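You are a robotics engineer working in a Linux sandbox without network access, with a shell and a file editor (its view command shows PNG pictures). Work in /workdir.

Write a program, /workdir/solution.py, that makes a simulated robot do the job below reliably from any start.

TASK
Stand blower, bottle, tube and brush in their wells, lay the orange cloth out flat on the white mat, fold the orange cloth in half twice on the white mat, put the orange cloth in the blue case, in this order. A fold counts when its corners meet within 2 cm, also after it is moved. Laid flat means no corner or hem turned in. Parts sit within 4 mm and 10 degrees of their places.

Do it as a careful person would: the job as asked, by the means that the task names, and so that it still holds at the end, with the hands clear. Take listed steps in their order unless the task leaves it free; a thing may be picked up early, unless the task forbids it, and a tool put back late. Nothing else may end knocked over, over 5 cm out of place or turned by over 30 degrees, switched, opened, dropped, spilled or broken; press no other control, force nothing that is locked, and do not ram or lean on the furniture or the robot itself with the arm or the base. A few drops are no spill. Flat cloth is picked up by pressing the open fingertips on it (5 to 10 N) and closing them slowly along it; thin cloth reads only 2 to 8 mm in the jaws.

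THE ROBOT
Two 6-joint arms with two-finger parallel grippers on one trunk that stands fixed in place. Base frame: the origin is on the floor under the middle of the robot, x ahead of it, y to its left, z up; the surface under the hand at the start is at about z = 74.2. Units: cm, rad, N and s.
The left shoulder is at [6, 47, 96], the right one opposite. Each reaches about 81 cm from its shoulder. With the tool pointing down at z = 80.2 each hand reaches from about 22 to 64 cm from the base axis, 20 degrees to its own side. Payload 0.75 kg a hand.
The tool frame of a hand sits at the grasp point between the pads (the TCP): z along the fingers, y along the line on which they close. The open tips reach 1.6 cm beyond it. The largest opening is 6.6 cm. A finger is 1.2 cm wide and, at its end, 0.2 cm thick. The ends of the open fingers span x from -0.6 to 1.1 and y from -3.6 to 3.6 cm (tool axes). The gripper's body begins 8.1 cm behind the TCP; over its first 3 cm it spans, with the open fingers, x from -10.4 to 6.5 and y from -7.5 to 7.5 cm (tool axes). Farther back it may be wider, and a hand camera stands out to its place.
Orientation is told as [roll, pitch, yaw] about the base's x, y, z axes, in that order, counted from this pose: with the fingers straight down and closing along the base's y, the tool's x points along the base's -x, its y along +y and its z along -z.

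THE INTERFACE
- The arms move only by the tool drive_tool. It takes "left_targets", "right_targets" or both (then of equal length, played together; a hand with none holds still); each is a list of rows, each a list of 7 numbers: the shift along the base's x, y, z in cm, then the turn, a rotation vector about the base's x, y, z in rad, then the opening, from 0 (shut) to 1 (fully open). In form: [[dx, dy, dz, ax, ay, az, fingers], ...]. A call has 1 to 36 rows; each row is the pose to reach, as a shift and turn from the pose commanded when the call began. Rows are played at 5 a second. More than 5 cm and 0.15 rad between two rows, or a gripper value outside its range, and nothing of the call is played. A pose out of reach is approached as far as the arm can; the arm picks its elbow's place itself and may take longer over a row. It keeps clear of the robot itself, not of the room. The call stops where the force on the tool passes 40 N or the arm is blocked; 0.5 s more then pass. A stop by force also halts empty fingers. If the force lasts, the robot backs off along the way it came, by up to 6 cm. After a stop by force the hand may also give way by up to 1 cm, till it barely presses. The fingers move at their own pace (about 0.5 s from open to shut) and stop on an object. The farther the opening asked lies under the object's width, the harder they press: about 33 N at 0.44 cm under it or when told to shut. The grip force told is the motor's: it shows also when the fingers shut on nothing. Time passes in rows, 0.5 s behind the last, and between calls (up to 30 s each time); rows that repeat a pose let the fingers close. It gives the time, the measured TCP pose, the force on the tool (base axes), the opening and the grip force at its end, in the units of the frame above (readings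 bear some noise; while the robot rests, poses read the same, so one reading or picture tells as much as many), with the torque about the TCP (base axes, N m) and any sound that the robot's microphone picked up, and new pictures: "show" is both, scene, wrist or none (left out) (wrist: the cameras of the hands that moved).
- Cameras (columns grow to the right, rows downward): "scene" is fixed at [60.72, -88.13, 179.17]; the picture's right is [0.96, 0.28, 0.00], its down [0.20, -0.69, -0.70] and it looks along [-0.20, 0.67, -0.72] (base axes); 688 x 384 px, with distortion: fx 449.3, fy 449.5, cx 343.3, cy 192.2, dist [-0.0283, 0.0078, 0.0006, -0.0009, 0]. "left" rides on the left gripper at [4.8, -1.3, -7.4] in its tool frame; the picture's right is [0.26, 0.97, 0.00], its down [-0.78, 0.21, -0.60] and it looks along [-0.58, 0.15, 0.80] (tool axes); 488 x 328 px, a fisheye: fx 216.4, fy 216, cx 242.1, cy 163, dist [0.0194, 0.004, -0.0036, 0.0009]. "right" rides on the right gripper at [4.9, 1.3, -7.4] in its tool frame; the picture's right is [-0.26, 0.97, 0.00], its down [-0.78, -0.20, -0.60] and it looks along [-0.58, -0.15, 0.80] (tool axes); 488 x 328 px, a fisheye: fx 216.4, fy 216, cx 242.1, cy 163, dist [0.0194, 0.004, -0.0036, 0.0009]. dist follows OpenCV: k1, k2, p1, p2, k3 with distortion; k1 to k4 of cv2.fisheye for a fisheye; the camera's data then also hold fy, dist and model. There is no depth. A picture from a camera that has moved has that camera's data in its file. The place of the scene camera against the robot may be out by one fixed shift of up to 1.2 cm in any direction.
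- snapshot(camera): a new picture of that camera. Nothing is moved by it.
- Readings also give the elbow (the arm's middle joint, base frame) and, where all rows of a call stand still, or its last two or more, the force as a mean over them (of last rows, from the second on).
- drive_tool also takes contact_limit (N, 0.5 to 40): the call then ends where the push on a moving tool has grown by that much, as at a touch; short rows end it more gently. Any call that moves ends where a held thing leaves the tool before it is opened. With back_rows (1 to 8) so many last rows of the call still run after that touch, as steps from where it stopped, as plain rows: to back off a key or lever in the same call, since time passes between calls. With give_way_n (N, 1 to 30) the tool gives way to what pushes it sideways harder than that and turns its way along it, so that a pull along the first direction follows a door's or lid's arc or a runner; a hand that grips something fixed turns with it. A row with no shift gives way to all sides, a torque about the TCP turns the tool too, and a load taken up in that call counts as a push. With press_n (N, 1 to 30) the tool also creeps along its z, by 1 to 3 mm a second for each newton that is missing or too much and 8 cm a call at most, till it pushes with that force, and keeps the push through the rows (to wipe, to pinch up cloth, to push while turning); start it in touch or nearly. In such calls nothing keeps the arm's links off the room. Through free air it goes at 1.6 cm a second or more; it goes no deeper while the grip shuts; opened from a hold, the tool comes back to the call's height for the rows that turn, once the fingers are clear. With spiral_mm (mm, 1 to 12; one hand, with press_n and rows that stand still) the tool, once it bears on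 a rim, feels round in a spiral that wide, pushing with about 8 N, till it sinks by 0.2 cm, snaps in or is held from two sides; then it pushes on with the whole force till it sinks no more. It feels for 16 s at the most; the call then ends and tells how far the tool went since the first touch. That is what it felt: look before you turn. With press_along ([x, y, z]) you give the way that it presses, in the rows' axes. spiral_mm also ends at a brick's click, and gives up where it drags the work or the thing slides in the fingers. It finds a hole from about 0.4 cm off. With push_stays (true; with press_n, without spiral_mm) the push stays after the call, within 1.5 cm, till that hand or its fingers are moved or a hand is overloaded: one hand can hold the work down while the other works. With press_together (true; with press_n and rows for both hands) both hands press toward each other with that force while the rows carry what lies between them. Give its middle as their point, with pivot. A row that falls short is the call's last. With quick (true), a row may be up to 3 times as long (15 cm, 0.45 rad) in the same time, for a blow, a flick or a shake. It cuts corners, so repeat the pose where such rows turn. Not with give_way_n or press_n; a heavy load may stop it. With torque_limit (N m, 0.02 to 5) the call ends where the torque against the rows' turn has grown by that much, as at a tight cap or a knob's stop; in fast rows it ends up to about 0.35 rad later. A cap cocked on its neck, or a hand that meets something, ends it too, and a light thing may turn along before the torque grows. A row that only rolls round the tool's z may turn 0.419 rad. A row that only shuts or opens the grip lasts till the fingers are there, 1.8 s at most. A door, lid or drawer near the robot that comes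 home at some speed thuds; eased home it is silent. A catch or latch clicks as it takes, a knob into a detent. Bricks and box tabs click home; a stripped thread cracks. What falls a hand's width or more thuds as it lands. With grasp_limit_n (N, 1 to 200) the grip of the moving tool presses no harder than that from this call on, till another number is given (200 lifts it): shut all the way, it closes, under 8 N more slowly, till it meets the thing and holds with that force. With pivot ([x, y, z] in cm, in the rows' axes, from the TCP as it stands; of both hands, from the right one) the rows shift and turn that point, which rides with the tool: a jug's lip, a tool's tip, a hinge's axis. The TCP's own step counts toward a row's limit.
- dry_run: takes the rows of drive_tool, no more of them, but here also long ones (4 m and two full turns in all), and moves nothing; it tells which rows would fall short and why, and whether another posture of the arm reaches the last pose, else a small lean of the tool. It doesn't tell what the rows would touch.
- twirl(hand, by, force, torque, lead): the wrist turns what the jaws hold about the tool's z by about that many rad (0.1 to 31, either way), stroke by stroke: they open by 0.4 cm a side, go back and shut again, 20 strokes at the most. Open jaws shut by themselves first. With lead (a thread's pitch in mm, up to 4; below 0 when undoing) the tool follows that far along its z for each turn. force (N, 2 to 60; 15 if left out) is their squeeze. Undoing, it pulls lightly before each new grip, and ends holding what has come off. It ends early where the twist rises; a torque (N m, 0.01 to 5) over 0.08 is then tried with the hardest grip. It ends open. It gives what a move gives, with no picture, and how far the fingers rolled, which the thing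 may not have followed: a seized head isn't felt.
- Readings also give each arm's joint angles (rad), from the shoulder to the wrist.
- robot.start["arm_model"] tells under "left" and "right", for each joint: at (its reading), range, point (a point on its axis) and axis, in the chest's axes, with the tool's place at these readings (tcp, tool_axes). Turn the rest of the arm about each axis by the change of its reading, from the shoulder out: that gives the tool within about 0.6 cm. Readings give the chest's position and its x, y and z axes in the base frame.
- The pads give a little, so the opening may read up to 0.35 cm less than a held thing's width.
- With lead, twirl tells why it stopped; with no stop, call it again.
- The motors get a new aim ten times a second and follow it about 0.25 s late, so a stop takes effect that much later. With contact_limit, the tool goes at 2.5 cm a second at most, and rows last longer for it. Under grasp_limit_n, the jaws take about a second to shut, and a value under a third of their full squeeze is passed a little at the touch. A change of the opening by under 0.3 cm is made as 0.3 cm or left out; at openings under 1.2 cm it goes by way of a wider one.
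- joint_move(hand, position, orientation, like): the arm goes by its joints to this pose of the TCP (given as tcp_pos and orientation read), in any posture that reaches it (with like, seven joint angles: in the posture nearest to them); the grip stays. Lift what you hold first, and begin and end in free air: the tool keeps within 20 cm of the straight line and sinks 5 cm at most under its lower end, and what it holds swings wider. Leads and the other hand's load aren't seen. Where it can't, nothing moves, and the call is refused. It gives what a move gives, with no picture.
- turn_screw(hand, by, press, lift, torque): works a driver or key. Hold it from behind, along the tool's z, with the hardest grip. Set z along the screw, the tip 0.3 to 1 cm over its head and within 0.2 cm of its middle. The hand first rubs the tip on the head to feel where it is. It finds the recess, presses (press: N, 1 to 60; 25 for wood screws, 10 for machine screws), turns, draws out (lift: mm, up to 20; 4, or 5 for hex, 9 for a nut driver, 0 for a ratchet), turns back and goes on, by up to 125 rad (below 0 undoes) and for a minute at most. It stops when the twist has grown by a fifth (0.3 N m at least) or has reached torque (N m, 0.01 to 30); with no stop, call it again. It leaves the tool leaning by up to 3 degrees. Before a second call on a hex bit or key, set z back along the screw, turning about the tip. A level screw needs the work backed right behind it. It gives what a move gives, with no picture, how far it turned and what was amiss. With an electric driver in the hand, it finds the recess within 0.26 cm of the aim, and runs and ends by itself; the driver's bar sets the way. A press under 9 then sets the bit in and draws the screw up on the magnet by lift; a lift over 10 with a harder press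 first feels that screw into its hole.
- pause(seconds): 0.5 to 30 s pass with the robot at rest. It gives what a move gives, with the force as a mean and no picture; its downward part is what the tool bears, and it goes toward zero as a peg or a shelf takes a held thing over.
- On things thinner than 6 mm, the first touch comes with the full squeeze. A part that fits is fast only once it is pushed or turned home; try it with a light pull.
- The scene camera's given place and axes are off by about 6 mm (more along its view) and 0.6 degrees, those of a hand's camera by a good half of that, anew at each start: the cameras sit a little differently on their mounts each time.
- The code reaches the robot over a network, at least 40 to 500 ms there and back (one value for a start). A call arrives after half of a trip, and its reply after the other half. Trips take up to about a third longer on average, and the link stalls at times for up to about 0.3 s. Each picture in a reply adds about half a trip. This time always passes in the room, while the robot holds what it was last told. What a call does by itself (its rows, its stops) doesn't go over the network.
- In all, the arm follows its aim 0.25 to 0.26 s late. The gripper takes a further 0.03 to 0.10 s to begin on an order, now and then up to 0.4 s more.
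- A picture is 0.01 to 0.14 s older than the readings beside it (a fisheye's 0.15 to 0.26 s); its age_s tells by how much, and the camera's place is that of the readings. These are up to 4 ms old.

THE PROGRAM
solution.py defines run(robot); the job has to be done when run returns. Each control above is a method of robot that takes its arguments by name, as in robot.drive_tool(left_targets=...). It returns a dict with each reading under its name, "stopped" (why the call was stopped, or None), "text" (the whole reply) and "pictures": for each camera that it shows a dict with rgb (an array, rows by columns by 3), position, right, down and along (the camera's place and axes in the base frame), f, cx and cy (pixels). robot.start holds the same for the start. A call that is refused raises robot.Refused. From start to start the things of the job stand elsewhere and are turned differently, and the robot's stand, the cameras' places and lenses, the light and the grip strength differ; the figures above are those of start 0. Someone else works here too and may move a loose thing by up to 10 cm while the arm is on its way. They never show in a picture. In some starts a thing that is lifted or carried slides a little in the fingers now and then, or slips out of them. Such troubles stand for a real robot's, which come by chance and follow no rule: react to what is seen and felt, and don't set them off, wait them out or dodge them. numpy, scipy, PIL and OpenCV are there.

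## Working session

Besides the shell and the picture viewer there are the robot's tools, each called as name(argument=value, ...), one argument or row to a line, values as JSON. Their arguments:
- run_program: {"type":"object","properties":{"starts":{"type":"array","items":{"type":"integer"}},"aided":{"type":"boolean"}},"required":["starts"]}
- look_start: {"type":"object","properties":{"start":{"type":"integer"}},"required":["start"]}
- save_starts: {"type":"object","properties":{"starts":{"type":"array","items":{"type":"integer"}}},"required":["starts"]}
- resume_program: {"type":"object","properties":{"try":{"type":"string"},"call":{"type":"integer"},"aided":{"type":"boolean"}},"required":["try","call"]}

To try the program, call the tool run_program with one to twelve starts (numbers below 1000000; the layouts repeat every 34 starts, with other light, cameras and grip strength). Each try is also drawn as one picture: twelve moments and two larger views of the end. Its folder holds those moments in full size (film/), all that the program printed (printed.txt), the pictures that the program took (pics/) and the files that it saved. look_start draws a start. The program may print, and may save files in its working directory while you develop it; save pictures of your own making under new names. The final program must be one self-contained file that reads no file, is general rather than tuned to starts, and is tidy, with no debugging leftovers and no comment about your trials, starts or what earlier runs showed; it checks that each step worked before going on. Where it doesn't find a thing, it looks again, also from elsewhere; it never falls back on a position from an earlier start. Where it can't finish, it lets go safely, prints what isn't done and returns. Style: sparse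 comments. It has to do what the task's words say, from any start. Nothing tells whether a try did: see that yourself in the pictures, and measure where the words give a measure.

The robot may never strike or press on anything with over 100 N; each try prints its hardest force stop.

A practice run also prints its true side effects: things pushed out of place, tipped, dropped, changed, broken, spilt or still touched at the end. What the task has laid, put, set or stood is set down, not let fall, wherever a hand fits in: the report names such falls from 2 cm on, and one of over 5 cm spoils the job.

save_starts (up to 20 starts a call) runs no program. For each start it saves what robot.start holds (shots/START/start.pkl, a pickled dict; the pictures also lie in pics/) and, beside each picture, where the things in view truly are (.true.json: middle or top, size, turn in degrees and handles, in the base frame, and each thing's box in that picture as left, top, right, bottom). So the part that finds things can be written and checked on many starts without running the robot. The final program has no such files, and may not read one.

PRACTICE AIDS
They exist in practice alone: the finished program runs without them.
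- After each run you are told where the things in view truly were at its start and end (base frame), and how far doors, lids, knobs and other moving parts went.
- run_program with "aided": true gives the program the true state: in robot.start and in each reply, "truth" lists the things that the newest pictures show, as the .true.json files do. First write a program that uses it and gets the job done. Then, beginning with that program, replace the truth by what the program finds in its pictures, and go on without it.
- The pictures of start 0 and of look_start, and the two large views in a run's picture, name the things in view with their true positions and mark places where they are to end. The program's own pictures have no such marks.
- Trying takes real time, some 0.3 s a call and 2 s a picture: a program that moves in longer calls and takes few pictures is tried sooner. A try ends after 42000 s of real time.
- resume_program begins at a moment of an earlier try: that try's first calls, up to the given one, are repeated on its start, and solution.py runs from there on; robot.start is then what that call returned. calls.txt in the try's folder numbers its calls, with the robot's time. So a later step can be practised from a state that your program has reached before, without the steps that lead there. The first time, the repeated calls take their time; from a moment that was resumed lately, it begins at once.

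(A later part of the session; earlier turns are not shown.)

```bash
cd /workdir; python3 - <<'E'
s=open('src/f_cloth.py').read()
def cut(a,b,new):
    global s
    i=s.index(a); j=s.index(b,i) if b else len(s); s=s[:i]+new+s[j:]
cut("def hands_gap(","class Grip:",'''def arms_gap(poses):
    """How near the two hands come to each other, or to the other's forearm."""
    balls = []
    for arm, (p, R) in poses.items():
        wrist = p + R @ TIP - HAND_LENGTH * R[:, 2]
        out = wrist - arm.shoulder
        elbow = wrist - out / 2 + np.sqrt(max(FOREARM**2 - out @ out / 4, 0)) * unit(np.cross(out, np.cross(UP, out)))
        balls.append(np.r_[np.c_[p + HAND_BALLS[:, :3] @ R.T, HAND_BALLS[:, 3]], np.linspace([*wrist, 4.5], [*elbow, 4.5], 9)])
    a, b = balls
    return np.min(norm(a[:, None, :3] - b[:, :3]) - a[:, 3:] - b[:, 3])


''')
s=s.replace("HAND_BALLS = ","FOREARM = 30.3\nHAND_BALLS = ",1)
s=s.replace("if poses and None not in poses.values() and hands_gap(*poses.values()) > 2:","if poses and None not in poses.values() and arms_gap(poses) > 2:")
cut("    def touch_down(","        for _ in range(3):\n            self.move(above(2.5)",'''    def hover(self, grips):
        """Brings the hands over their grips and sees whether the cloth is still there."""
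        if len(grips) == 1:
            self.take_turn(*grips)
        goals = {arm: (grip.pose[0] + 10 * UP, grip.pose[1]) for arm, grip in grips.items()}
        ways = [arm.sweep(arm.pose, goal, np.linspace(0.1, 0.9, 9)) for arm, goal in goals.items()]
        if len(grips) == 2 and min(arms_gap(dict(zip(goals, poses))) for poses in zip(*ways)) < 1.5:
            self.park(*grips)
            self.move({arm: [(arm.shoulder + (aside := rot(0.4 * arm.side * UP)) @ (p - arm.shoulder) + 5 * UP, aside @ R)]
                       for arm, (p, R) in goals.items()}, step=3)
        self.move({arm: [goal] for arm, goal in goals.items()}, dict.fromkeys(grips, 1.0), step=3)
        self.wary = not (self.wary and any(self.outline.moved_in(self.look(arm)) for arm in grips))
        if not self.wary:
            raise Lost("the cloth is not where it was")

    def touch_down(self, grips, press):
        """Presses the fingertips, both bearing alike, on the cloth."""
        tips = {arm: grip.point + abs(grip.slope) * grip.width / 2 * UP for arm, grip in grips.items()}
        axes = {arm: rot(grip.slope * heading(grip.closing - np.pi / 2)) @ grip.pose[1] for arm, grip in grips.items()}

        def above(height):
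            return {arm: [(tips[arm] + height * UP - axes[arm] @ TIP, axes[arm])] for arm in grips}

''')
cut("        if holding:\n            middle","\n\n# ------",'''        if holding:
            middle = np.mean([arm.tip for arm in holding], 0)
            high = max(middle[2], MAT_Z + 14)
            for x, y in ((-8, 2), (-2, 8), (0, 14)):
                place = self.mat.point(x, y * sum(arm.side for arm in holding), 1.5)
                stations = at_height(middle, high), at_height(place, high), place
                with contextlib.suppress(OutOfReach):
                    self.trace({arm: [(arm.tip + station - middle, arm.closing) for station in stations] for arm in holding})
                    break
            else:
                self.move({arm: [(at_height(arm.pose[0], high), arm.pose[1])]
                           + [arm.radial_hand(self.mat.point(-5, 12 * arm.side, z)) for z in (14, 1.5)] for arm in holding})
            self.fingers(dict.fromkeys(holding, 0.6), grasp_limit_n=200)
            self.lift_off(holding)
            self.cloth_at = self.mat.point(-4, 0)
''')
cut("class Spreader(ClothHands):","    def corner_grips",'''class Hang:
    """Where both hands are while the cloth hangs between them, to be laid down away from the robot (way 1) or towards it (-1)."""

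    def __init__(self, mat, grips, turns, way):
        self.mat, self.grips, self.turns, self.way = mat, grips, turns, way
        left, right = (grip.point + grip.drift for grip in grips.values())
        self.first, self.half = (left + right) / 2, norm(left - right) / 2 - 0.5
        self.skew = wrap(bearing(left - right) - np.pi / 2 - mat.yaw)

    def at(self, x, z, share=1.0):
        """Each hand's point and closing, this share of the way from the grips to a hem held at x across the mat."""
        centre = at_height(self.first + share * (self.mat.point(x, 0) - self.first), MAT_Z + z)
        across = heading(self.mat.yaw + np.pi / 2 + (1 - share) * self.skew)
        places = {}
        for arm, grip in self.grips.items():
            inset = 1.3 + (grip.width - 0.6) * np.cos(grip.closing + self.turns[arm] - self.mat.yaw) ** 2
            places[arm] = (centre + arm.side * self.half * across - share * self.way * inset * self.mat.R[:, 0],
                           grip.closing + share * self.turns[arm])
        return places

    def poses(self, *place):
        return {arm: arm.hand(*hold) for arm, hold in self.at(*place).items()}

    def gap(self):
        return min(arms_gap({arm: grip.pose for arm, grip in self.grips.items()}), arms_gap(self.poses(-16, 0)) - 4,
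                   *[arms_gap(self.poses(0, z, share)) for z, share in RAISING])


class Spreader(ClothHands):
    """Hangs the cloth by its likeliest corners and lays it down, again and again, till it lies flat."""

    stale = 0  # how often a nearly flat cloth has been laid again without being turned

''')
s=s.replace('''(11, 11), (6, 7)
''','''(11, 11), (6, 7)
RAISING = (8, 0), (20, 0.3), (28, 0.65), (33, 1)
''')
s=s.replace("V.get(arm.name, 0.7)","0.7")
s=s.replace('''        self.pinch({arm: grip})
        early''','''        self.hover({arm: grip})
        self.pinch({arm: grip})
        early''')
s=s.replace('''                self.pinch({arm: grip}, press=7)''','''                self.hover({arm: grip})
                self.pinch({arm: grip}, press=7)''')
cut("    def lay_plan(","    def haul(",'''    def lay_plan(self, outline, a, b):
        """How the left hand takes vertex a and the right hand b, or None."""
        line = b.point - a.point
        turn = wrap(self.mat.yaw - np.pi / 2 - bearing(line))
        if abs(turn) > 1.9:
            return None
        way = -np.sign(cross(line, outline.centre - a.point))
        options, turns = [], {}
        for arm, vertex in zip(self.arms, (a, b)):
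            turns[arm] = turn + np.clip(wrap(self.mat.yaw + np.arctan2(arm.side, way) - bearing(vertex.outward) - turn), -1.2, 1.2)
            stations = [(self.mat.point(x, 11 * arm.side), turns[arm]) for x in (-20, 15)]
            options.append([grip for grip in self.corner_grips(arm, outline, vertex, arm.side * line) if self.turns_freely(arm, grip, stations)][:4])
        hangs = [Hang(self.mat, dict(zip(self.arms, grips)), turns, way) for grips in itertools.product(*options)]
        return min([hang for hang in hangs if hang.gap() > 1.5], default=None,
                   key=lambda hang: sum(grip.rank for grip in hang.grips.values()) - 0.1 * min(hang.gap(), 8))

    def lay(self, hang, taut):
        """Swings the cloth out and lays it down. The hands come down inwards, which keeps the held corners from turning
        under, and then open on the mat while they draw the hem straight."""
        def along(*places, **options):
            self.draw({arm: [hang.at(*place)[arm] for place in places] for arm in self.arms}, **options)

        grips, way, across = hang.grips, hang.way, self.mat.R[:, 1]
        self.hover(grips)
        self.pinch(grips)
        self.cloth_at = self.mat.centre
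        along(*[(0, z, share) for z, share in RAISING])
        while hang.half < 17 and not taut:
            hang.half += 0.6
            along((0, 33), step=0.5)
            reached, pull = (self.left.tip - self.right.tip) @ across / 2, (self.right.force - self.left.force) @ across / 2
            log("   pull", hang.half, reached, pull)  #D
            if pull > 9 or (pull > 3 and reached < hang.half - 0.25):
                hang.half = reached - 0.5
                break
        near, far = max(STAND_X + 4.5 - self.mat.centre[0], -28), min(66.5 - self.mat.centre[0], FAR_WALL - 9)
        end = min(15, far - 1) if way > 0 else -16
        along((end - 7 * way, 31.5), rest=4)
        swing = [hang.poses(np.clip(end - back * way, near, far), z) for back, z in SWING]
        self.follow({arm: [poses[arm] for poses in swing] for arm in grips}, rest=0, quick=True)
        along((end - 2 * way, 4), (end, 2.8))
        hang.half -= 2
        along((end, 0.6), step=0.8)
        self.land(grips, 2)
        self.bear_down({arm: [(5 * share * arm.side * across, min(1, 1.5 * share) * grip.width / FULL_OPEN)
                              for share in np.r_[np.linspace(0.1, 1, 10), 1]] for arm, grip in grips.items()}, 2, grasp_limit_n=200)
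        self.lift_off(grips)

''')
cut("    def stroke_start(",None,'''    def stroke_starts(self, arm, corner, outward, inward):
        """Where the shut fingers can come down to stroke along a hem and off its corner."""
        for inset, lean, roll in itertools.product((0.9, 2.0, 3.5), (0, 0.3, -0.3), (0, np.pi)):
            start, end = (Grip(corner + inset * inward - back * outward, bearing(outward) + roll, 0.0, lean=-lean * outward)
                          for back in (5.5, -2.0))
            if self.can_take(arm, start) and self.can_take(arm, end):
                yield start

    def smooth(self, outline):
        """Along each hem that lies short, one hand pins it while the other strokes the creases out, and then the other way round."""
        corners = outline.quad()
        for first, second in ((1, 2), (0, 3), (1, 0), (3, 2)):
            ends = dict(zip((self.right, self.left), corners[[first, second]]))
            lack, middle = SIDE - norm(corners[first] - corners[second]), corners[[first, second]].mean(0)
            if lack < 0.9:
                continue
            ways = {arm: unit(end - middle) for arm, end in ends.items()}
            starts = [self.stroke_starts(arm, end, ways[arm], unit(corners.mean(0) - middle)) for arm, end in ends.items()]
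            grips = next((dict(zip(ends, pair)) for pair in itertools.product(*starts)
                          if arms_gap({arm: grip.pose for arm, grip in zip(ends, pair)}) > 2), None)
            log("  stroke", first, second, lack, bool(grips))  #D
            for pin, arm in itertools.permutations(grips or ()):
                self.wary = False
                self.hover(grips)
                self.touch_down(grips, 2)
                self.bear_down({pin: [(np.zeros(3), 0.0)] * 4}, 14, push_stays=True)
                self.bear_down({arm: [(run * ways[arm], 0.0) for run in np.linspace(0.7, 7.5, 11)]}, 2)
                rel(self, "   stroked")  #D
                self.lift_off(grips)

    def pair_score(self, outline, a, b):
        """How much is to be gained by holding two vertices, and whether they are seen to be the ends of a straight hem."""
        line = b.point - a.point
        apart = norm(line)
        in_line = min(max(way @ line for way in a.ways), -min(way @ line for way in b.ways)) > 0.96 * apart
        hem = in_line and abs(apart - SIDE) < 2
        depths = cross(unit(line), outline.grid.xy[outline.mask] - a.point[:2])
        beyond = np.mean(depths > 0)
        score = (a.score + 0.15) * (b.score + 0.15) * np.exp(-abs(apart - SIDE) / 15 - min(beyond, 1 - beyond) / 0.25)
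        if hem:
            # the swing opens what is turned in at the far end, but not along the sides
            filled = np.sum(np.abs(depths) < 24) * outline.grid.step**2 / (24 * SIDE)
            score *= 3 + 6 * min(filled, 1) ** 10
        if apart > SIDE + 2 and outline.area > 380:
            score *= 0.25
        if abs(line @ self.mat.R[:, 1]) > 0.7 * apart:
            score *= 0.3**self.stale
        return score * (1 if beyond > 0.5 else 2), hem

    def spread_once(self, outline):
        couples = [(a, b) for a, b in itertools.permutations(outline.vertices, 2) if norm(a.point - b.point) > 15 and outline.area > 260]
        for (score, hem), a, b in sorted([(self.pair_score(outline, a, b), a, b) for a, b in couples], key=lambda option: -option[0][0]):
            hang = self.lay_plan(outline, a, b)
            if hang:
                log("lay", outline.vertices.index(a), outline.vertices.index(b), score, hem, [g.rank for g in hang.grips.values()], hang.skew, hang.way, self.stale)  #D
                if self.stale == 3:
                    hang.way = -hang.way
                self.lay(hang, hem)
                self.stale = (self.stale + 1) % 4 if outline.area > 650 and abs(hang.skew) < 0.8 else 0
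                return
        vertices = outline.vertices if self.case.gap(outline.centre) > 0 else []
        for vertex in sorted(vertices, key=lambda v: -(v.score + 0.2) * norm(v.point - outline.centre) ** 2):
            if self.drape(outline, vertex):
                return
        self.haul(outline)
''')
open('src/f_cloth.py','w').write(s)

s=open('src/a_core.py').read()
s=s.replace("import copy\n","import contextlib\nimport copy\n")
s=s.replace('''    def level_hand(self''','''    def radial_hand(self, tip):
        return self.hand(tip, bearing(tip - self.shoulder) + np.pi / 2)

    def level_hand(self''')
open('src/a_core.py','w').write(s)

s=open('src/g_fold.py').read()
cut("HANDY =","    def in_case",'''HANDY = np.array([42.5, 5.5])  # a place within easy reach of both hands
SLANT = 0.6  # the folded cloth is laid down turned by this much, so that its hems face the right hand


class Folder(Spreader):
    """A fold is made by hanging the cloth from its middle line and laying it down, which lines the halves up by itself."""

    def middle_grips(self, hems, fold):
        """The left hand's grips on the middle line of the half, one for a ridge and one at the first fold; or None."""
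        inward = unit(fold - hems)
        ridge, end = (Grip(point, bearing(inward) + np.pi / 2, width) for point, width in ((hems + 5.5 * inward, 6.5), (fold - 2.2 * inward, 5.0)))
        away = attitude(bearing(inward), -0.3)
        ridge.pose = ridge.point - away @ TIP, away
        return (ridge, end) if self.left.reaches(ridge.pose) and self.can_take(self.left, end) else None

    def place_for_half(self, way):
        """A place for the middle of the half, as far on the mat as the reach for the second fold allows."""
        on_mat = self.mat.point(*np.clip(self.mat.local(HANDY), (-4.8, -2.9), (4.8, 2.9)))
        for place in np.linspace(on_mat, at_height(HANDY, MAT_Z), 12):
            farther = place + 0.7 * unit(at_height(place - self.left.shoulder, 0.0))
            if self.middle_grips(farther - SIDE / 4 * way, farther + SIDE / 4 * way):
                break
        return place

    def first_fold(self, outline):
        near_right, far_right, far_left, near_left = outline.quad()
        middles = (near_left + far_left) / 2, (near_right + far_right) / 2
        across, way = unit(middles[0] - middles[1]), heading(self.mat.yaw + SLANT)
        grips = {arm: Grip(middle - 2 * arm.side * across, bearing(across) - arm.side * np.pi / 2, 4.0) for arm, middle in zip(self.arms, middles)}
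        if not all(self.can_take(arm, grip) for arm, grip in grips.items()):
            raise OutOfReach("the cloth's sides are out of reach")
        self.hover(grips)
        self.pinch(grips)
        self.cloth_at = self.place_for_half(way)
        first, end = (self.left.tip + self.right.tip) / 2, self.cloth_at + 6 * way
        offsets = {arm: 0.98 * at_height(arm.tip - first, 0.0) for arm in grips}
        turn = wrap(bearing(way) + np.pi / 2 - bearing(across))

        def along(*places, **options):
            self.draw({arm: [(at_height(point, MAT_Z + z) + rot(UP * share * turn) @ offsets[arm], grip.closing + share * turn)
                             for point, z, share in places] for arm, grip in grips.items()}, step=1.5, **options)

        along((first, 17, 0), (end - 20 * way, 17, 1), rest=4)
        rel(self, "  hang")  #D
        along(*[(end - back * way, z, 1) for back, z in ((18.4, 14), (14, 11), (4, 4), (0, 1.1))])
        rel(self, "  down")  #D
        self.release(dict.fromkeys(grips, 4 * way))

    def take_by_flanks(self, point, inward):
        """The right hand leans in over the hems and shuts on the ridge; where its top wedges between the jaws, it shuts again aslant."""
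        arm, closing, leans = self.right, bearing(inward) + np.pi / 2, {self.right: 0.7 * inward}
        self.go(arm, *[arm.hand(point - back * inward + z * UP, closing, leans[arm]) for back, z in ((8, 10), (4.7, 3))], grip=4.6 / FULL_OPEN)
        self.trace({arm: [(point - 1.5 * inward + 1.5 * UP, closing)]}, step=1.0, leans=leans)
        for aside in (0, 0.7, -0.7):
            self.trace({arm: [(point + aside * heading(closing) + 0.8 * UP, closing)]}, step=0.8, leans=leans)
            self.fingers({arm: 0.0}, rows=5, grasp_limit_n=200)
            self.call("pause", seconds=0.5)
            log(" shut", arm.opening, arm.tip - point); relu(self, " shut", inward); wide(self, "shut", arm)  #D
            if arm.opening < 0.55:
                break
            self.fingers({arm: 0.3})
        if not 0.2 < arm.opening < 0.55:
            self.fingers({arm: 0.6})
            self.lift_off(self.arms)
            raise Lost("the ridge did not come between the fingers")

    def iron(self, start, back):
        """The left hand strokes the layers out from beside the right one, and stays on them."""
        arm, grip = self.left, Grip(start, bearing(back), 0.0)
        p, R = grip.pose = arm.hand(grip.point, grip.closing, -0.45 * back)
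        self.go(arm, (p + 7 * UP + 5 * back, R), grip=0.0)
        self.touch_down({arm: grip}, 2)
        self.bear_down({arm: [(run * back, 0.0) for run in np.linspace(0.7, 7.5, 11)]}, 2, push_stays=True)

    def second_fold(self, outline):
        """The left hand pushes both layers up into a ridge and holds it for the right one, then takes its other end."""
        left, right = self.arms
        near_right, far_right, far_left, near_left = outline.quad(self.mat.yaw + SLANT)
        hems, fold = (near_left + near_right) / 2, (far_left + far_right) / 2
        if not (grips := self.middle_grips(hems, fold)):
            raise OutOfReach("the cloth's middle is out of reach")
        ridge, end = grips
        inward, back = unit(fold - hems), heading(ridge.closing)
        self.hover({left: ridge})
        self.touch_down({left: ridge}, 9)
        relu(self, " half", inward)  #D
        self.bear_down({left: [(np.zeros(3), width / FULL_OPEN) for width in (5.7, 5.0, 4.2, 3.5, 2.7, 2.7)]}, 9, grasp_limit_n=200)
        relu(self, " ridge", inward)  #D
        self.take_by_flanks(hems + 2.2 * inward + (left.tip - ridge.point) @ back * back, inward)
        self.lift_off([left])
        self.go(left, (end.pose[0] + 7 * UP, end.pose[1]))
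        self.pinch({left: end}, press=7, squeeze=200)
        points = {left: at_height(left.tip - 0.3 * inward, MAT_Z), right: at_height(right.tip, MAT_Z)}
        self.cloth_at = (hems + fold) / 2 + 2 * back

        def leans(roll):
            return {left: roll * back, right: 0.7 * inward + roll * back}

        def along(roll, *places, **options):
            self.draw({arm: [(point + way * back + z * UP, ridge.closing) for way, z in places] for arm, point in points.items()},
                      step=1.5, leans=leans(roll), **options)

        along(0, (0, 16), (18, 17), rest=4)
        relu(self, " hang", inward); snap(self, "hang", right)  #D
        along(0, (16.5, 14), (12, 11))
        along(0.4, (2, 4.2), (-4, 1.2))
        relu(self, " down", inward); wide(self, "down", right)  #D
        self.release({left: -4.5 * back}, leans(0.4))
        self.iron(right.tip + 4 * back - 0.6 * inward, back)
        relu(self, " ironed", inward); wide(self, "ironed", right)  #D
        self.release({right: -4.5 * back}, leans(0.4))
        self.lift_off([left])

''')
s=s.replace('''        self.pinch({arm: grip}, press=5, squeeze=200''','''        self.hover({arm: grip})
        self.pinch({arm: grip}, press=5, squeeze=200''')
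open('src/g_fold.py','w').write(s)
s=open('src/h_job.py').read()
s=s.replace('''outline.area > 740 and outline.sides().min() > 26''','''outline.area > 760 and outline.sides().min() > 25''')
s=s.replace('''            if last != self.smooth:
''','''            if last != self.smooth and outline.sides().min() < SIDE - 0.9:
''')
open('src/h_job.py','w').write(s)
E
cat > t7.py <<'E'
from t5 import *
for m in MATS:
    at(m); u=heading(SLANT); p=c.place_for_half(u); v=np.cross(UP,u)
    e=p+6*u; 
    print(m,c.mat.local(p),bool(c.middle_grips(p-7.4*u,p+7.4*u)),'room',[round(c.room(c.right.hand(p-(5.2+b)*u+z*UP,SLANT+np.pi/2,.7*u)),1) for b,z in ((8,10),(4.7,3),(0,.8))],
      'hang1',[(round(c.room(h:=a.hand(e-b*u+a.side*13*v+z*UP,SLANT+np.pi/2-a.side*np.pi/2)),1),a.reaches(h)) for a in c.arms for b,z in ((20,17),(14,11),(-4,1))],e-20*u+15*v,
      'hang2',[(round(c.room(h:=c.right.hand(p-5.2*u+w*v+z*UP,SLANT+np.pi/2,.7*u)),1),c.right.reaches(h)) for w,z in ((18,17),(12,11),(2,4))], c.left.reaches(c.left.hand(p+5*u-8.5*v+UP,SLANT+np.pi/2,.4*v)))
E
./build.sh e41.py; python3 t7.py | sed 's/np.float64//g'
```

```text
(38.5, 1) [4.  2.9] True room [(4.2), (0.9), (2.5)] hang1 [((15.9), True), ((9.9), True), ((9.3), True), ((17.5), True), ((13.0), True), ((3.4), True)] [22.48  8.38 74.2 ] hang2 [((9.3), True), ((4.6), True), ((3.7), True)] True
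(38.5, 6) [ 4.  -0.5] True room [(4.2), (0.9), (2.5)] hang1 [((15.9), True), ((9.9), True), ((9.3), True), ((17.5), True), ((13.0), True), ((0.7), True)] [22.48  9.98 74.2 ] hang2 [((8.6), True), ((4.6), True), ((3.7), True)] True
(38.5, 11) [ 4.  -2.9] True room [(4.2), (0.9), (2.5)] hang1 [((15.9), True), ((9.9), True), ((9.3), True), ((17.5), True), ((13.0), True), ((-3.3), False)] [22.48 12.58 74.2 ] hang2 [((7.5), True), ((4.6), True), ((3.7), True)] True
(43.5, 1) [-1.   2.9] True room [(4.2), (0.9), (2.5)] hang1 [((15.9), True), ((9.9), True), ((9.3), True), ((17.5), True), ((13.0), True), ((3.4), True)] [22.48  8.38 74.2 ] hang2 [((9.3), True), ((4.6), True), ((3.7), True)] True
(43.5, 6) [-1.  -0.5] True room [(4.2), (0.9), (2.5)] hang1 [((15.9), True), ((9.9), True), ((9.3), True), ((17.5), True), ((13.0), True), ((0.7), True)] [22.48  9.98 74.2 ] hang2 [((8.6), True), ((4.6), True), ((3.7), True)] True
(48.5, 1) [-5.13  3.34] True room [(4.2), (1.8), (2.5)] hang1 [((15.9), True), ((9.9), True), ((9.3), True), ((17.5), True), ((13.9), True), ((2.4), True)] [23.35  8.81 74.2 ] hang2 [((9.0), True), ((5.2), True), ((4.2), True)] True
(53.5, 1) [-9.31  4.06] True room [(4.2), (2.6), (2.5)] hang1 [((15.9), True), ((9.9), True), ((9.3), True), ((17.5), True), ((14.7), True), ((0.8), False)] [24.17  9.54 74.2 ] hang2 [((8.6), True), ((5.2), True), ((4.2), True)] True
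```

```bash
cd /workdir; python3 - <<'E'
def cut(a,b,new):
    global s
    i=s.index(a); j=s.index(b,i) if b else len(s); s=s[:i]+new+s[j:]
def rep(a,b):
    global s
    assert a in s,a
    s=s.replace(a,b)
s=open('src/g_fold.py').read()
cut("HANDY =","\n\nclass Folder",'''# places within easy reach of both hands, for the middle of the half and the closed corner of the quarter
HALF_AT, QUARTER_AT = np.array([39.0, 5.0]), np.array([48.0, 5.0])
SLANT = 0.6  # the quarter is laid down turned by this much, which suits the reach of both
''')
cut("    def place_for_half","    def first_fold","")
rep("unit(middles[0] - middles[1]), heading(self.mat.yaw + SLANT)","unit(middles[0] - middles[1]), self.mat.R[:, 0]")
rep("self.place_for_half(way)","self.mat.point(*np.clip(self.mat.local(HALF_AT), (-11.5, -1.5), (4, 3.8)))")
rep('''outline.quad(self.mat.yaw + SLANT)
        hems''','''outline.quad()
        hems''')
rep("((8, 10), (4.7, 3))","((6, 12), (3.5, 4))")
cut("        points = {left: at_height","    def in_case",'''        first, span = at_height(left.tip, MAT_Z), at_height(right.tip - left.tip + 0.3 * inward, 0.0)
        turn = rot(UP * (self.mat.yaw + SLANT - bearing(inward)))
        self.draw({left: [(first + 16 * UP, ridge.closing)], right: [(first + span + 16 * UP, ridge.closing)]}, step=1.5, leans={right: 0.7 * inward})
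        self.lay_quarter(turn @ span, turn @ inward, turn @ back)

    def lay_quarter(self, span, inward, back):
        left, right = self.arms
        end = self.mat.point(*np.clip(self.mat.local(QUARTER_AT), (-1, -4), (9, 4)))
        self.cloth_at = end + span / 2 + 6 * back

        def leans(roll):
            return {left: roll * back, right: 0.7 * inward + roll * back}

        def along(roll, *places, **options):
            self.draw({arm: [(point + way * back + z * UP, bearing(back)) for way, z in places] for arm, point in zip(self.arms, (end, end + span))},
                      step=1.5, leans=leans(roll), **options)

        along(0, (22, 17), rest=4)
        relu(self, " hang", inward); snap(self, "hang", right)  #D
        along(0, (20.5, 14), (16, 11))
        along(0.4, (6, 4.2), (0, 1.2))
        relu(self, " down", inward); wide(self, "down", right)  #D
        self.release({left: -4.5 * back}, leans(0.4))
        self.iron(right.tip + 4 * back - 0.6 * inward, back)
        relu(self, " ironed", inward); wide(self, "ironed", right)  #D
        self.release({right: -4.5 * back}, leans(0.4))
        self.lift_off([left])
        relu(self, " free", inward)  #D

''')
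open('src/g_fold.py','w').write(s)
s=open('src/f_cloth.py').read()
rep('''        self.skew = wrap(bearing(left - right) - np.pi / 2 - mat.yaw)
''','''        self.skew, self.aside = wrap(bearing(left - right) - np.pi / 2 - mat.yaw), 0.0
''')
rep("self.mat.point(x, 0) - self.first","self.mat.point(x, self.aside) - self.first")
rep('''    def gap(self):
''','''    def keep_off(self, balls, end):
        """Shifts the lay to the left till the right hand stays clear of these balls."""
        arm = [*self.grips][1]
        for self.aside in np.arange(0, 8, 0.5):
            holds = [(self.at(end - back * self.way, z)[arm], out) for back, z, out in ((11, 9, 0), (6, 6, 0), (0, 0, 3))]
            if all(hand_gap(arm.hand(point - out * self.mat.R[:, 1], closing), 4.0, balls) > 0 for (point, closing), out in holds):
                return

    def gap(self):
''')
rep('''        along((end - 7 * way, 31.5), rest=4)
''','''        hang.keep_off(self.obstacles(), end)
        along((end - 7 * way, 31.5), rest=4)
''')
open('src/f_cloth.py','w').write(s)
s=open('dev.py').read()
rep('''    Rig.call=call; Rig.ncalls=n
''','''    Rig.call=call; Rig.ncalls=n
    f0=Rig.follow
    def follow(self,paths,*a,**k):
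        if len(getattr(self,'packed',[]))==4:
            B=self.obstacles(); who=[f.name for f in traceback.extract_stack()[-5:-1]]
            if self.right in paths:
                g=min((norm((p+HAND_BALLS[:,:3]@R.T)[:,None]-B[:,:3])-HAND_BALLS[:,3:]-B[:,3]).min() for p,R in paths[self.right])
                if g<2: log('NEAR items',float(g),*who)
            N=len(next(iter(paths.values()))); P={a:paths.get(a,[a.pose]*N) for a in self.arms}
            g=min(arms_gap({a:P[a][i] for a in P}) for i in range(N))
            if g<.5: log('NEAR arms',float(g),*who)
        return f0(self,paths,*a,**k)
    Rig.follow=follow
''')
open('dev.py','w').write(s)
E
cat > t7.py <<'E'
from t5 import *
for m in MATS:
    at(m)
    for off in ((0,1),(-1,0)):
        o=O(c.mat.point(*off)); out=[]; t=time.time()
        for k,name in enumerate(('right','far','left','near')):
            for a,b in ((k,(k+1)%4),((k+1)%4,k)):
                h=c.lay_plan(o,o.vertices[a],o.vertices[b])
                if h:
                    h.keep_off(c.obstacles(),min(15,65.5-m[0]) if h.way>0 else -16); out.append(f"{name}({[g.rank for g in h.grips.values()]} w{h.way:.0f} gap {h.gap():.0f} aside {h.aside})")
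        G={a:Grip(o.centre+[0,12.9*a.side,0],np.pi/2-a.side*np.pi/2,4.) for a in c.arms}
        p=c.mat.point(*np.clip(c.mat.local(HALF_AT), (-11.5, -1.5), (4, 3.8)))+[.7,-.5,0]
        print(m,off,*out,[c.can_take(a,g) for a,g in G.items()],bool(c.middle_grips(p-[7.4,0,0],p+[7.4,0,0])),round(time.time()-t,1))
E
echo '[{}]' > queue.json; ./build.sh e41.py; python3 t7.py | sed 's/np.float64//g'
```

```text
(38.5, 1) (0, 1) right([3, 0] w-1 gap 4 aside 0.0) far([0, 1] w1 gap 2 aside 0.0) left([0, 3] w-1 gap 3 aside 0.0) [True, True] True 0.6
(38.5, 1) (-1, 0) right([3, 0] w-1 gap 4 aside 0.0) far([0, 1] w1 gap 2 aside 0.0) left([0, 3] w-1 gap 3 aside 0.0) [True, True] True 0.6
(38.5, 6) (0, 1) far([0, 1] w1 gap 2 aside 0.0) [True, True] True 0.4
(38.5, 6) (-1, 0) far([0, 1] w1 gap 2 aside 0.0) [True, True] True 0.4
(38.5, 11) (0, 1) far([0, 3] w1 gap 3 aside 1.0) [True, True] True 0.4
(38.5, 11) (-1, 0) far([1, 0] w1 gap 2 aside 2.0) [True, True] True 0.4
(43.5, 1) (0, 1) right([0, 1] w-1 gap 2 aside 0.0) far([1, 0] w1 gap 2 aside 0.0) left([1, 0] w-1 gap 2 aside 0.0) near([0, 1] w-1 gap 2 aside 0.0) [True, True] True 0.9
(43.5, 1) (-1, 0) right([0, 1] w-1 gap 2 aside 0.0) far([0, 1] w1 gap 2 aside 0.0) left([1, 0] w-1 gap 2 aside 0.0) near([0, 3] w-1 gap 5 aside 0.0) [True, True] True 0.9
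(43.5, 6) (0, 1) right([0, 3] w-1 gap 5 aside 0.0) far([1, 0] w1 gap 5 aside 1.5) near([1, 0] w-1 gap 5 aside 0.0) [True, True] True 0.8
(43.5, 6) (-1, 0) right([0, 3] w-1 gap 5 aside 0.0) far([1, 0] w1 gap 5 aside 1.5) near([1, 0] w-1 gap 5 aside 0.0) [True, True] True 0.8
(48.5, 1) (0, 1) right([0, 3] w-1 gap 4 aside 0.0) far([0, 3] w1 gap 3 aside 1.5) left([1, 3] w-1 gap 7 aside 0.0) near([0, 1] w-1 gap 5 aside 0.0) [True, True] True 0.8
(48.5, 1) (-1, 0) right([0, 1] w-1 gap 3 aside 0.0) far([0, 3] w1 gap 3 aside 1.5) left([1, 0] w-1 gap 5 aside 0.0) near([0, 1] w-1 gap 5 aside 0.0) [True, True] True 0.9
(53.5, 1) (0, 1) near([0, 1] w-1 gap 5 aside 0.0) [True, True] False 0.5
(53.5, 1) (-1, 0) right([0, 3] w-1 gap 4 aside 0.0) far([3, 3] w1 gap 5 aside 1.0) left([3, 3] w-1 gap 7 aside 0.0) near([0, 1] w-1 gap 5 aside 0.0) [True, True] False 0.6
```

resume_program(
  try="045_start3",
  call=388,
  aided=true,
)

```text
start 3: the program ran to its end; ended at 848 s after 91 calls; force stops 0; side effects: none; picture: runs/089_start3/film.png
truly, at the start (base frame, cm): black air blower middle [65.7, 27.0, 79.4], turned -166.0 degrees; white spray bottle middle [56.9, 35.1, 79.1], turned 154.0 degrees; yellow swab tube middle [44.6, 55.5, 78.2], turned 93.0 degrees; red keyboard brush middle [54.5, 29.1, 78.6], turned -87.0 degrees; orange cloth middle [31.4, 35.8, 75.7], its own corners [[27.6, 35.3, 74.1], [34.2, 29.2, 74.1], [34.2, 30.2, 76.7], [34.9, 48.3, 74.2]], 24% lying open; white mat top [43.5, 6.0, 74.2], turned -90.0 degrees; blue case top [37.0, -27.5, 74.4], turned -90.0 degrees; blue case middle [40.2, -27.5, 75.5], turned -90.0 degrees
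truly, at the end (base frame, cm): black air blower middle [51.3, -19.9, 79.8], turned 75.0 degrees; white spray bottle middle [51.5, -26.3, 79.5], turned 95.0 degrees; yellow swab tube middle [51.3, -31.6, 78.6], turned 29.0 degrees; red keyboard brush middle [51.4, -36.6, 79.0], turned -137.0 degrees; orange cloth middle [35.8, -27.4, 74.9], its own corners [[30.1, -20.5, 74.5], [26.4, -22.2, 74.5], [26.3, -21.8, 74.8], [28.9, -22.4, 74.5]], 28% lying open; white mat top [43.5, 6.0, 74.2], turned -90.0 degrees; blue case top [36.8, -27.9, 74.4], turned -90.0 degrees; blue case middle [40.0, -27.9, 75.5], turned -90.0 degrees
```

```bash
cd /workdir; python3 many.py 1
```

```text
runs/089_start3
SEEN 0 VARIANT {}
SEEN 0 666.5 area 852 True (1.0, 75.1) 0:0.91*3 1:0.74*0 2:0.76*1 3:0.76*2
SEEN 1 698.0 area 433 True (0.5, 75.8) 0:0.66*0 1:0.80 2:0.81 3:0.83*2
half mid [31.82  5.01] 0:(0.4 -15.1 0.1) 1:(0.1 14.7 0.1) 2:(-0.5 14.9 0.4) 3:(0.1 -14.4 0.1) pairs [29.8   0.73 29.41  0.76 30.11 29.1 ] [] top 75.8
 half    0:(0.4 -15.0 0.1) 1:(-0.0 14.5 0.1) 2:(-0.5 14.8 0.5) 3:(0.1 -14.3 0.1) max 29.8 [6.35, 6.55] top 75.7
 ridge   0:(0.5 -13.0 0.1) 1:(-0.2 12.3 0.1) 2:(-0.7 12.6 0.6) 3:(0.3 -12.0 0.1) max 25.6 [2.7, 6.55] top 77.1
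 shut 0.42 [0.07 0.14 0.94]
 shut    0:(0.7 -12.7 0.1) 1:(-0.1 12.0 0.1) 2:(-0.8 12.0 0.4) 3:(0.3 -11.3 0.1) max 24.7 [2.7, 0.42] top 77.4
NEAR arms -0.53 body second_fold lift_off move
NEAR arms 0.27 body second_fold go move
STOP 38 stopped in row 5 (left hand): the held thing left the tool; the commanded pose is now the measured one
 hang    0:(2.0 -1.2 3.6) 1:(-1.0 -0.0 5.1) 2:(-2.1 1.6 5.1) 3:(1.1 -0.4 5.2) max 5.1 [0.33, 0.42] top 94.3
 down    0:(1.7 -1.2 0.1) 1:(-1.1 0.7 0.1) 2:(-1.4 1.5 0.1) 3:(0.8 -1.0 0.5) max 4.1 [0.33, 0.42] top 81.9
 ironed  0:(1.9 -1.7 0.1) 1:(-1.2 1.0 0.0) 2:(-1.6 2.0 0.3) 3:(0.9 -1.4 0.2) max 5.1 [0.0, 0.42] top 81.8
 free    0:(1.8 -1.9 0.1) 1:(-1.2 1.3 0.1) 2:(-1.5 2.2 0.2) 3:(0.9 -1.6 0.4) max 5.2 [0.0, 2.02] top 77.7
free mid [30.57 13.68] 0:(2.5 -0.5 0.1) 1:(-1.7 0.4 0.1) 2:(-2.5 1.0 0.2) 3:(1.6 -0.8 0.4) pairs [4.3  1.   4.48 0.99 5.22 3.52] [(0.0, 26.1)] top 77.7
SEEN 2 789.5 area 232 True (0.29, 77.7) 0:0.59 1:0.15 2:0.85 3:0.65*2
   sides [16.47 14.86 14.99 14.97] [0.25 1.53 0.61 0.14] 0.94 pairs [4.3  1.   4.48 0.99 5.22 3.52] own [[33.2, 13.1, 74.3], [29.0, 14.0, 74.3], [28.2, 14.6, 74.4], [32.3
  pinch mid [30.12 13.46] 0:(2.5 -0.1 0.1) 1:(-1.8 0.1 0.1) 2:(-2.2 0.4 0.2) 3:(1.6 -0.4 0.3) pairs [4.3  0.51 3.88 0.97 4.73 3.44] [(0.35, 10.4)] top 77.6
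  case off [-0.25 -0.18 -0.05]
  dragged mid [28.44 -5.97] 0:(2.5 1.6 0.1) 1:(-1.7 -0.6 0.1) 2:(-2.1 -0.1 0.5) 3:(1.5 -1.0 0.6) pairs [4.74 0.75 3.71 2.83 4.92 3.26] [(0.35, 9.0)] top 86.3
  over mid [ 28.09 -20.09] 0:(2.2 1.2 0.3) 1:(-1.5 -0.5 0.3) 2:(-1.7 -0.0 0.6) 3:(1.0 -0.8 0.3) pairs [4.07 0.54 2.81 2.33 4.12 2.52] [(0.35, 9.1)] top 84.4
stowed mid [ 27.82 -21.67] 0:(2.2 1.2 0.3) 1:(-1.5 -0.5 0.3) 2:(-1.6 -0.1 0.6) 3:(1.0 -0.7 0.3) pairs [4.07 0.51 2.69 2.25 4.03 2.51] [] top 77.0
SEEN 3 847.4 area 244 False (0.28, 77.0) 0:0.89 1:0.25 2:0.00 3:0.19 4:0.65*2
   sides [14.74 15.73 17.63 14.79] [ 0.1  -0.21  2.6  -0.08] 1.21 pairs [4.07 0.51 2.69 2.25 4.03 2.51] own [[30.1, -20.5, 74.5], [26.4, -22.2, 74.5], [26.3, -21.8, 74.8]
```

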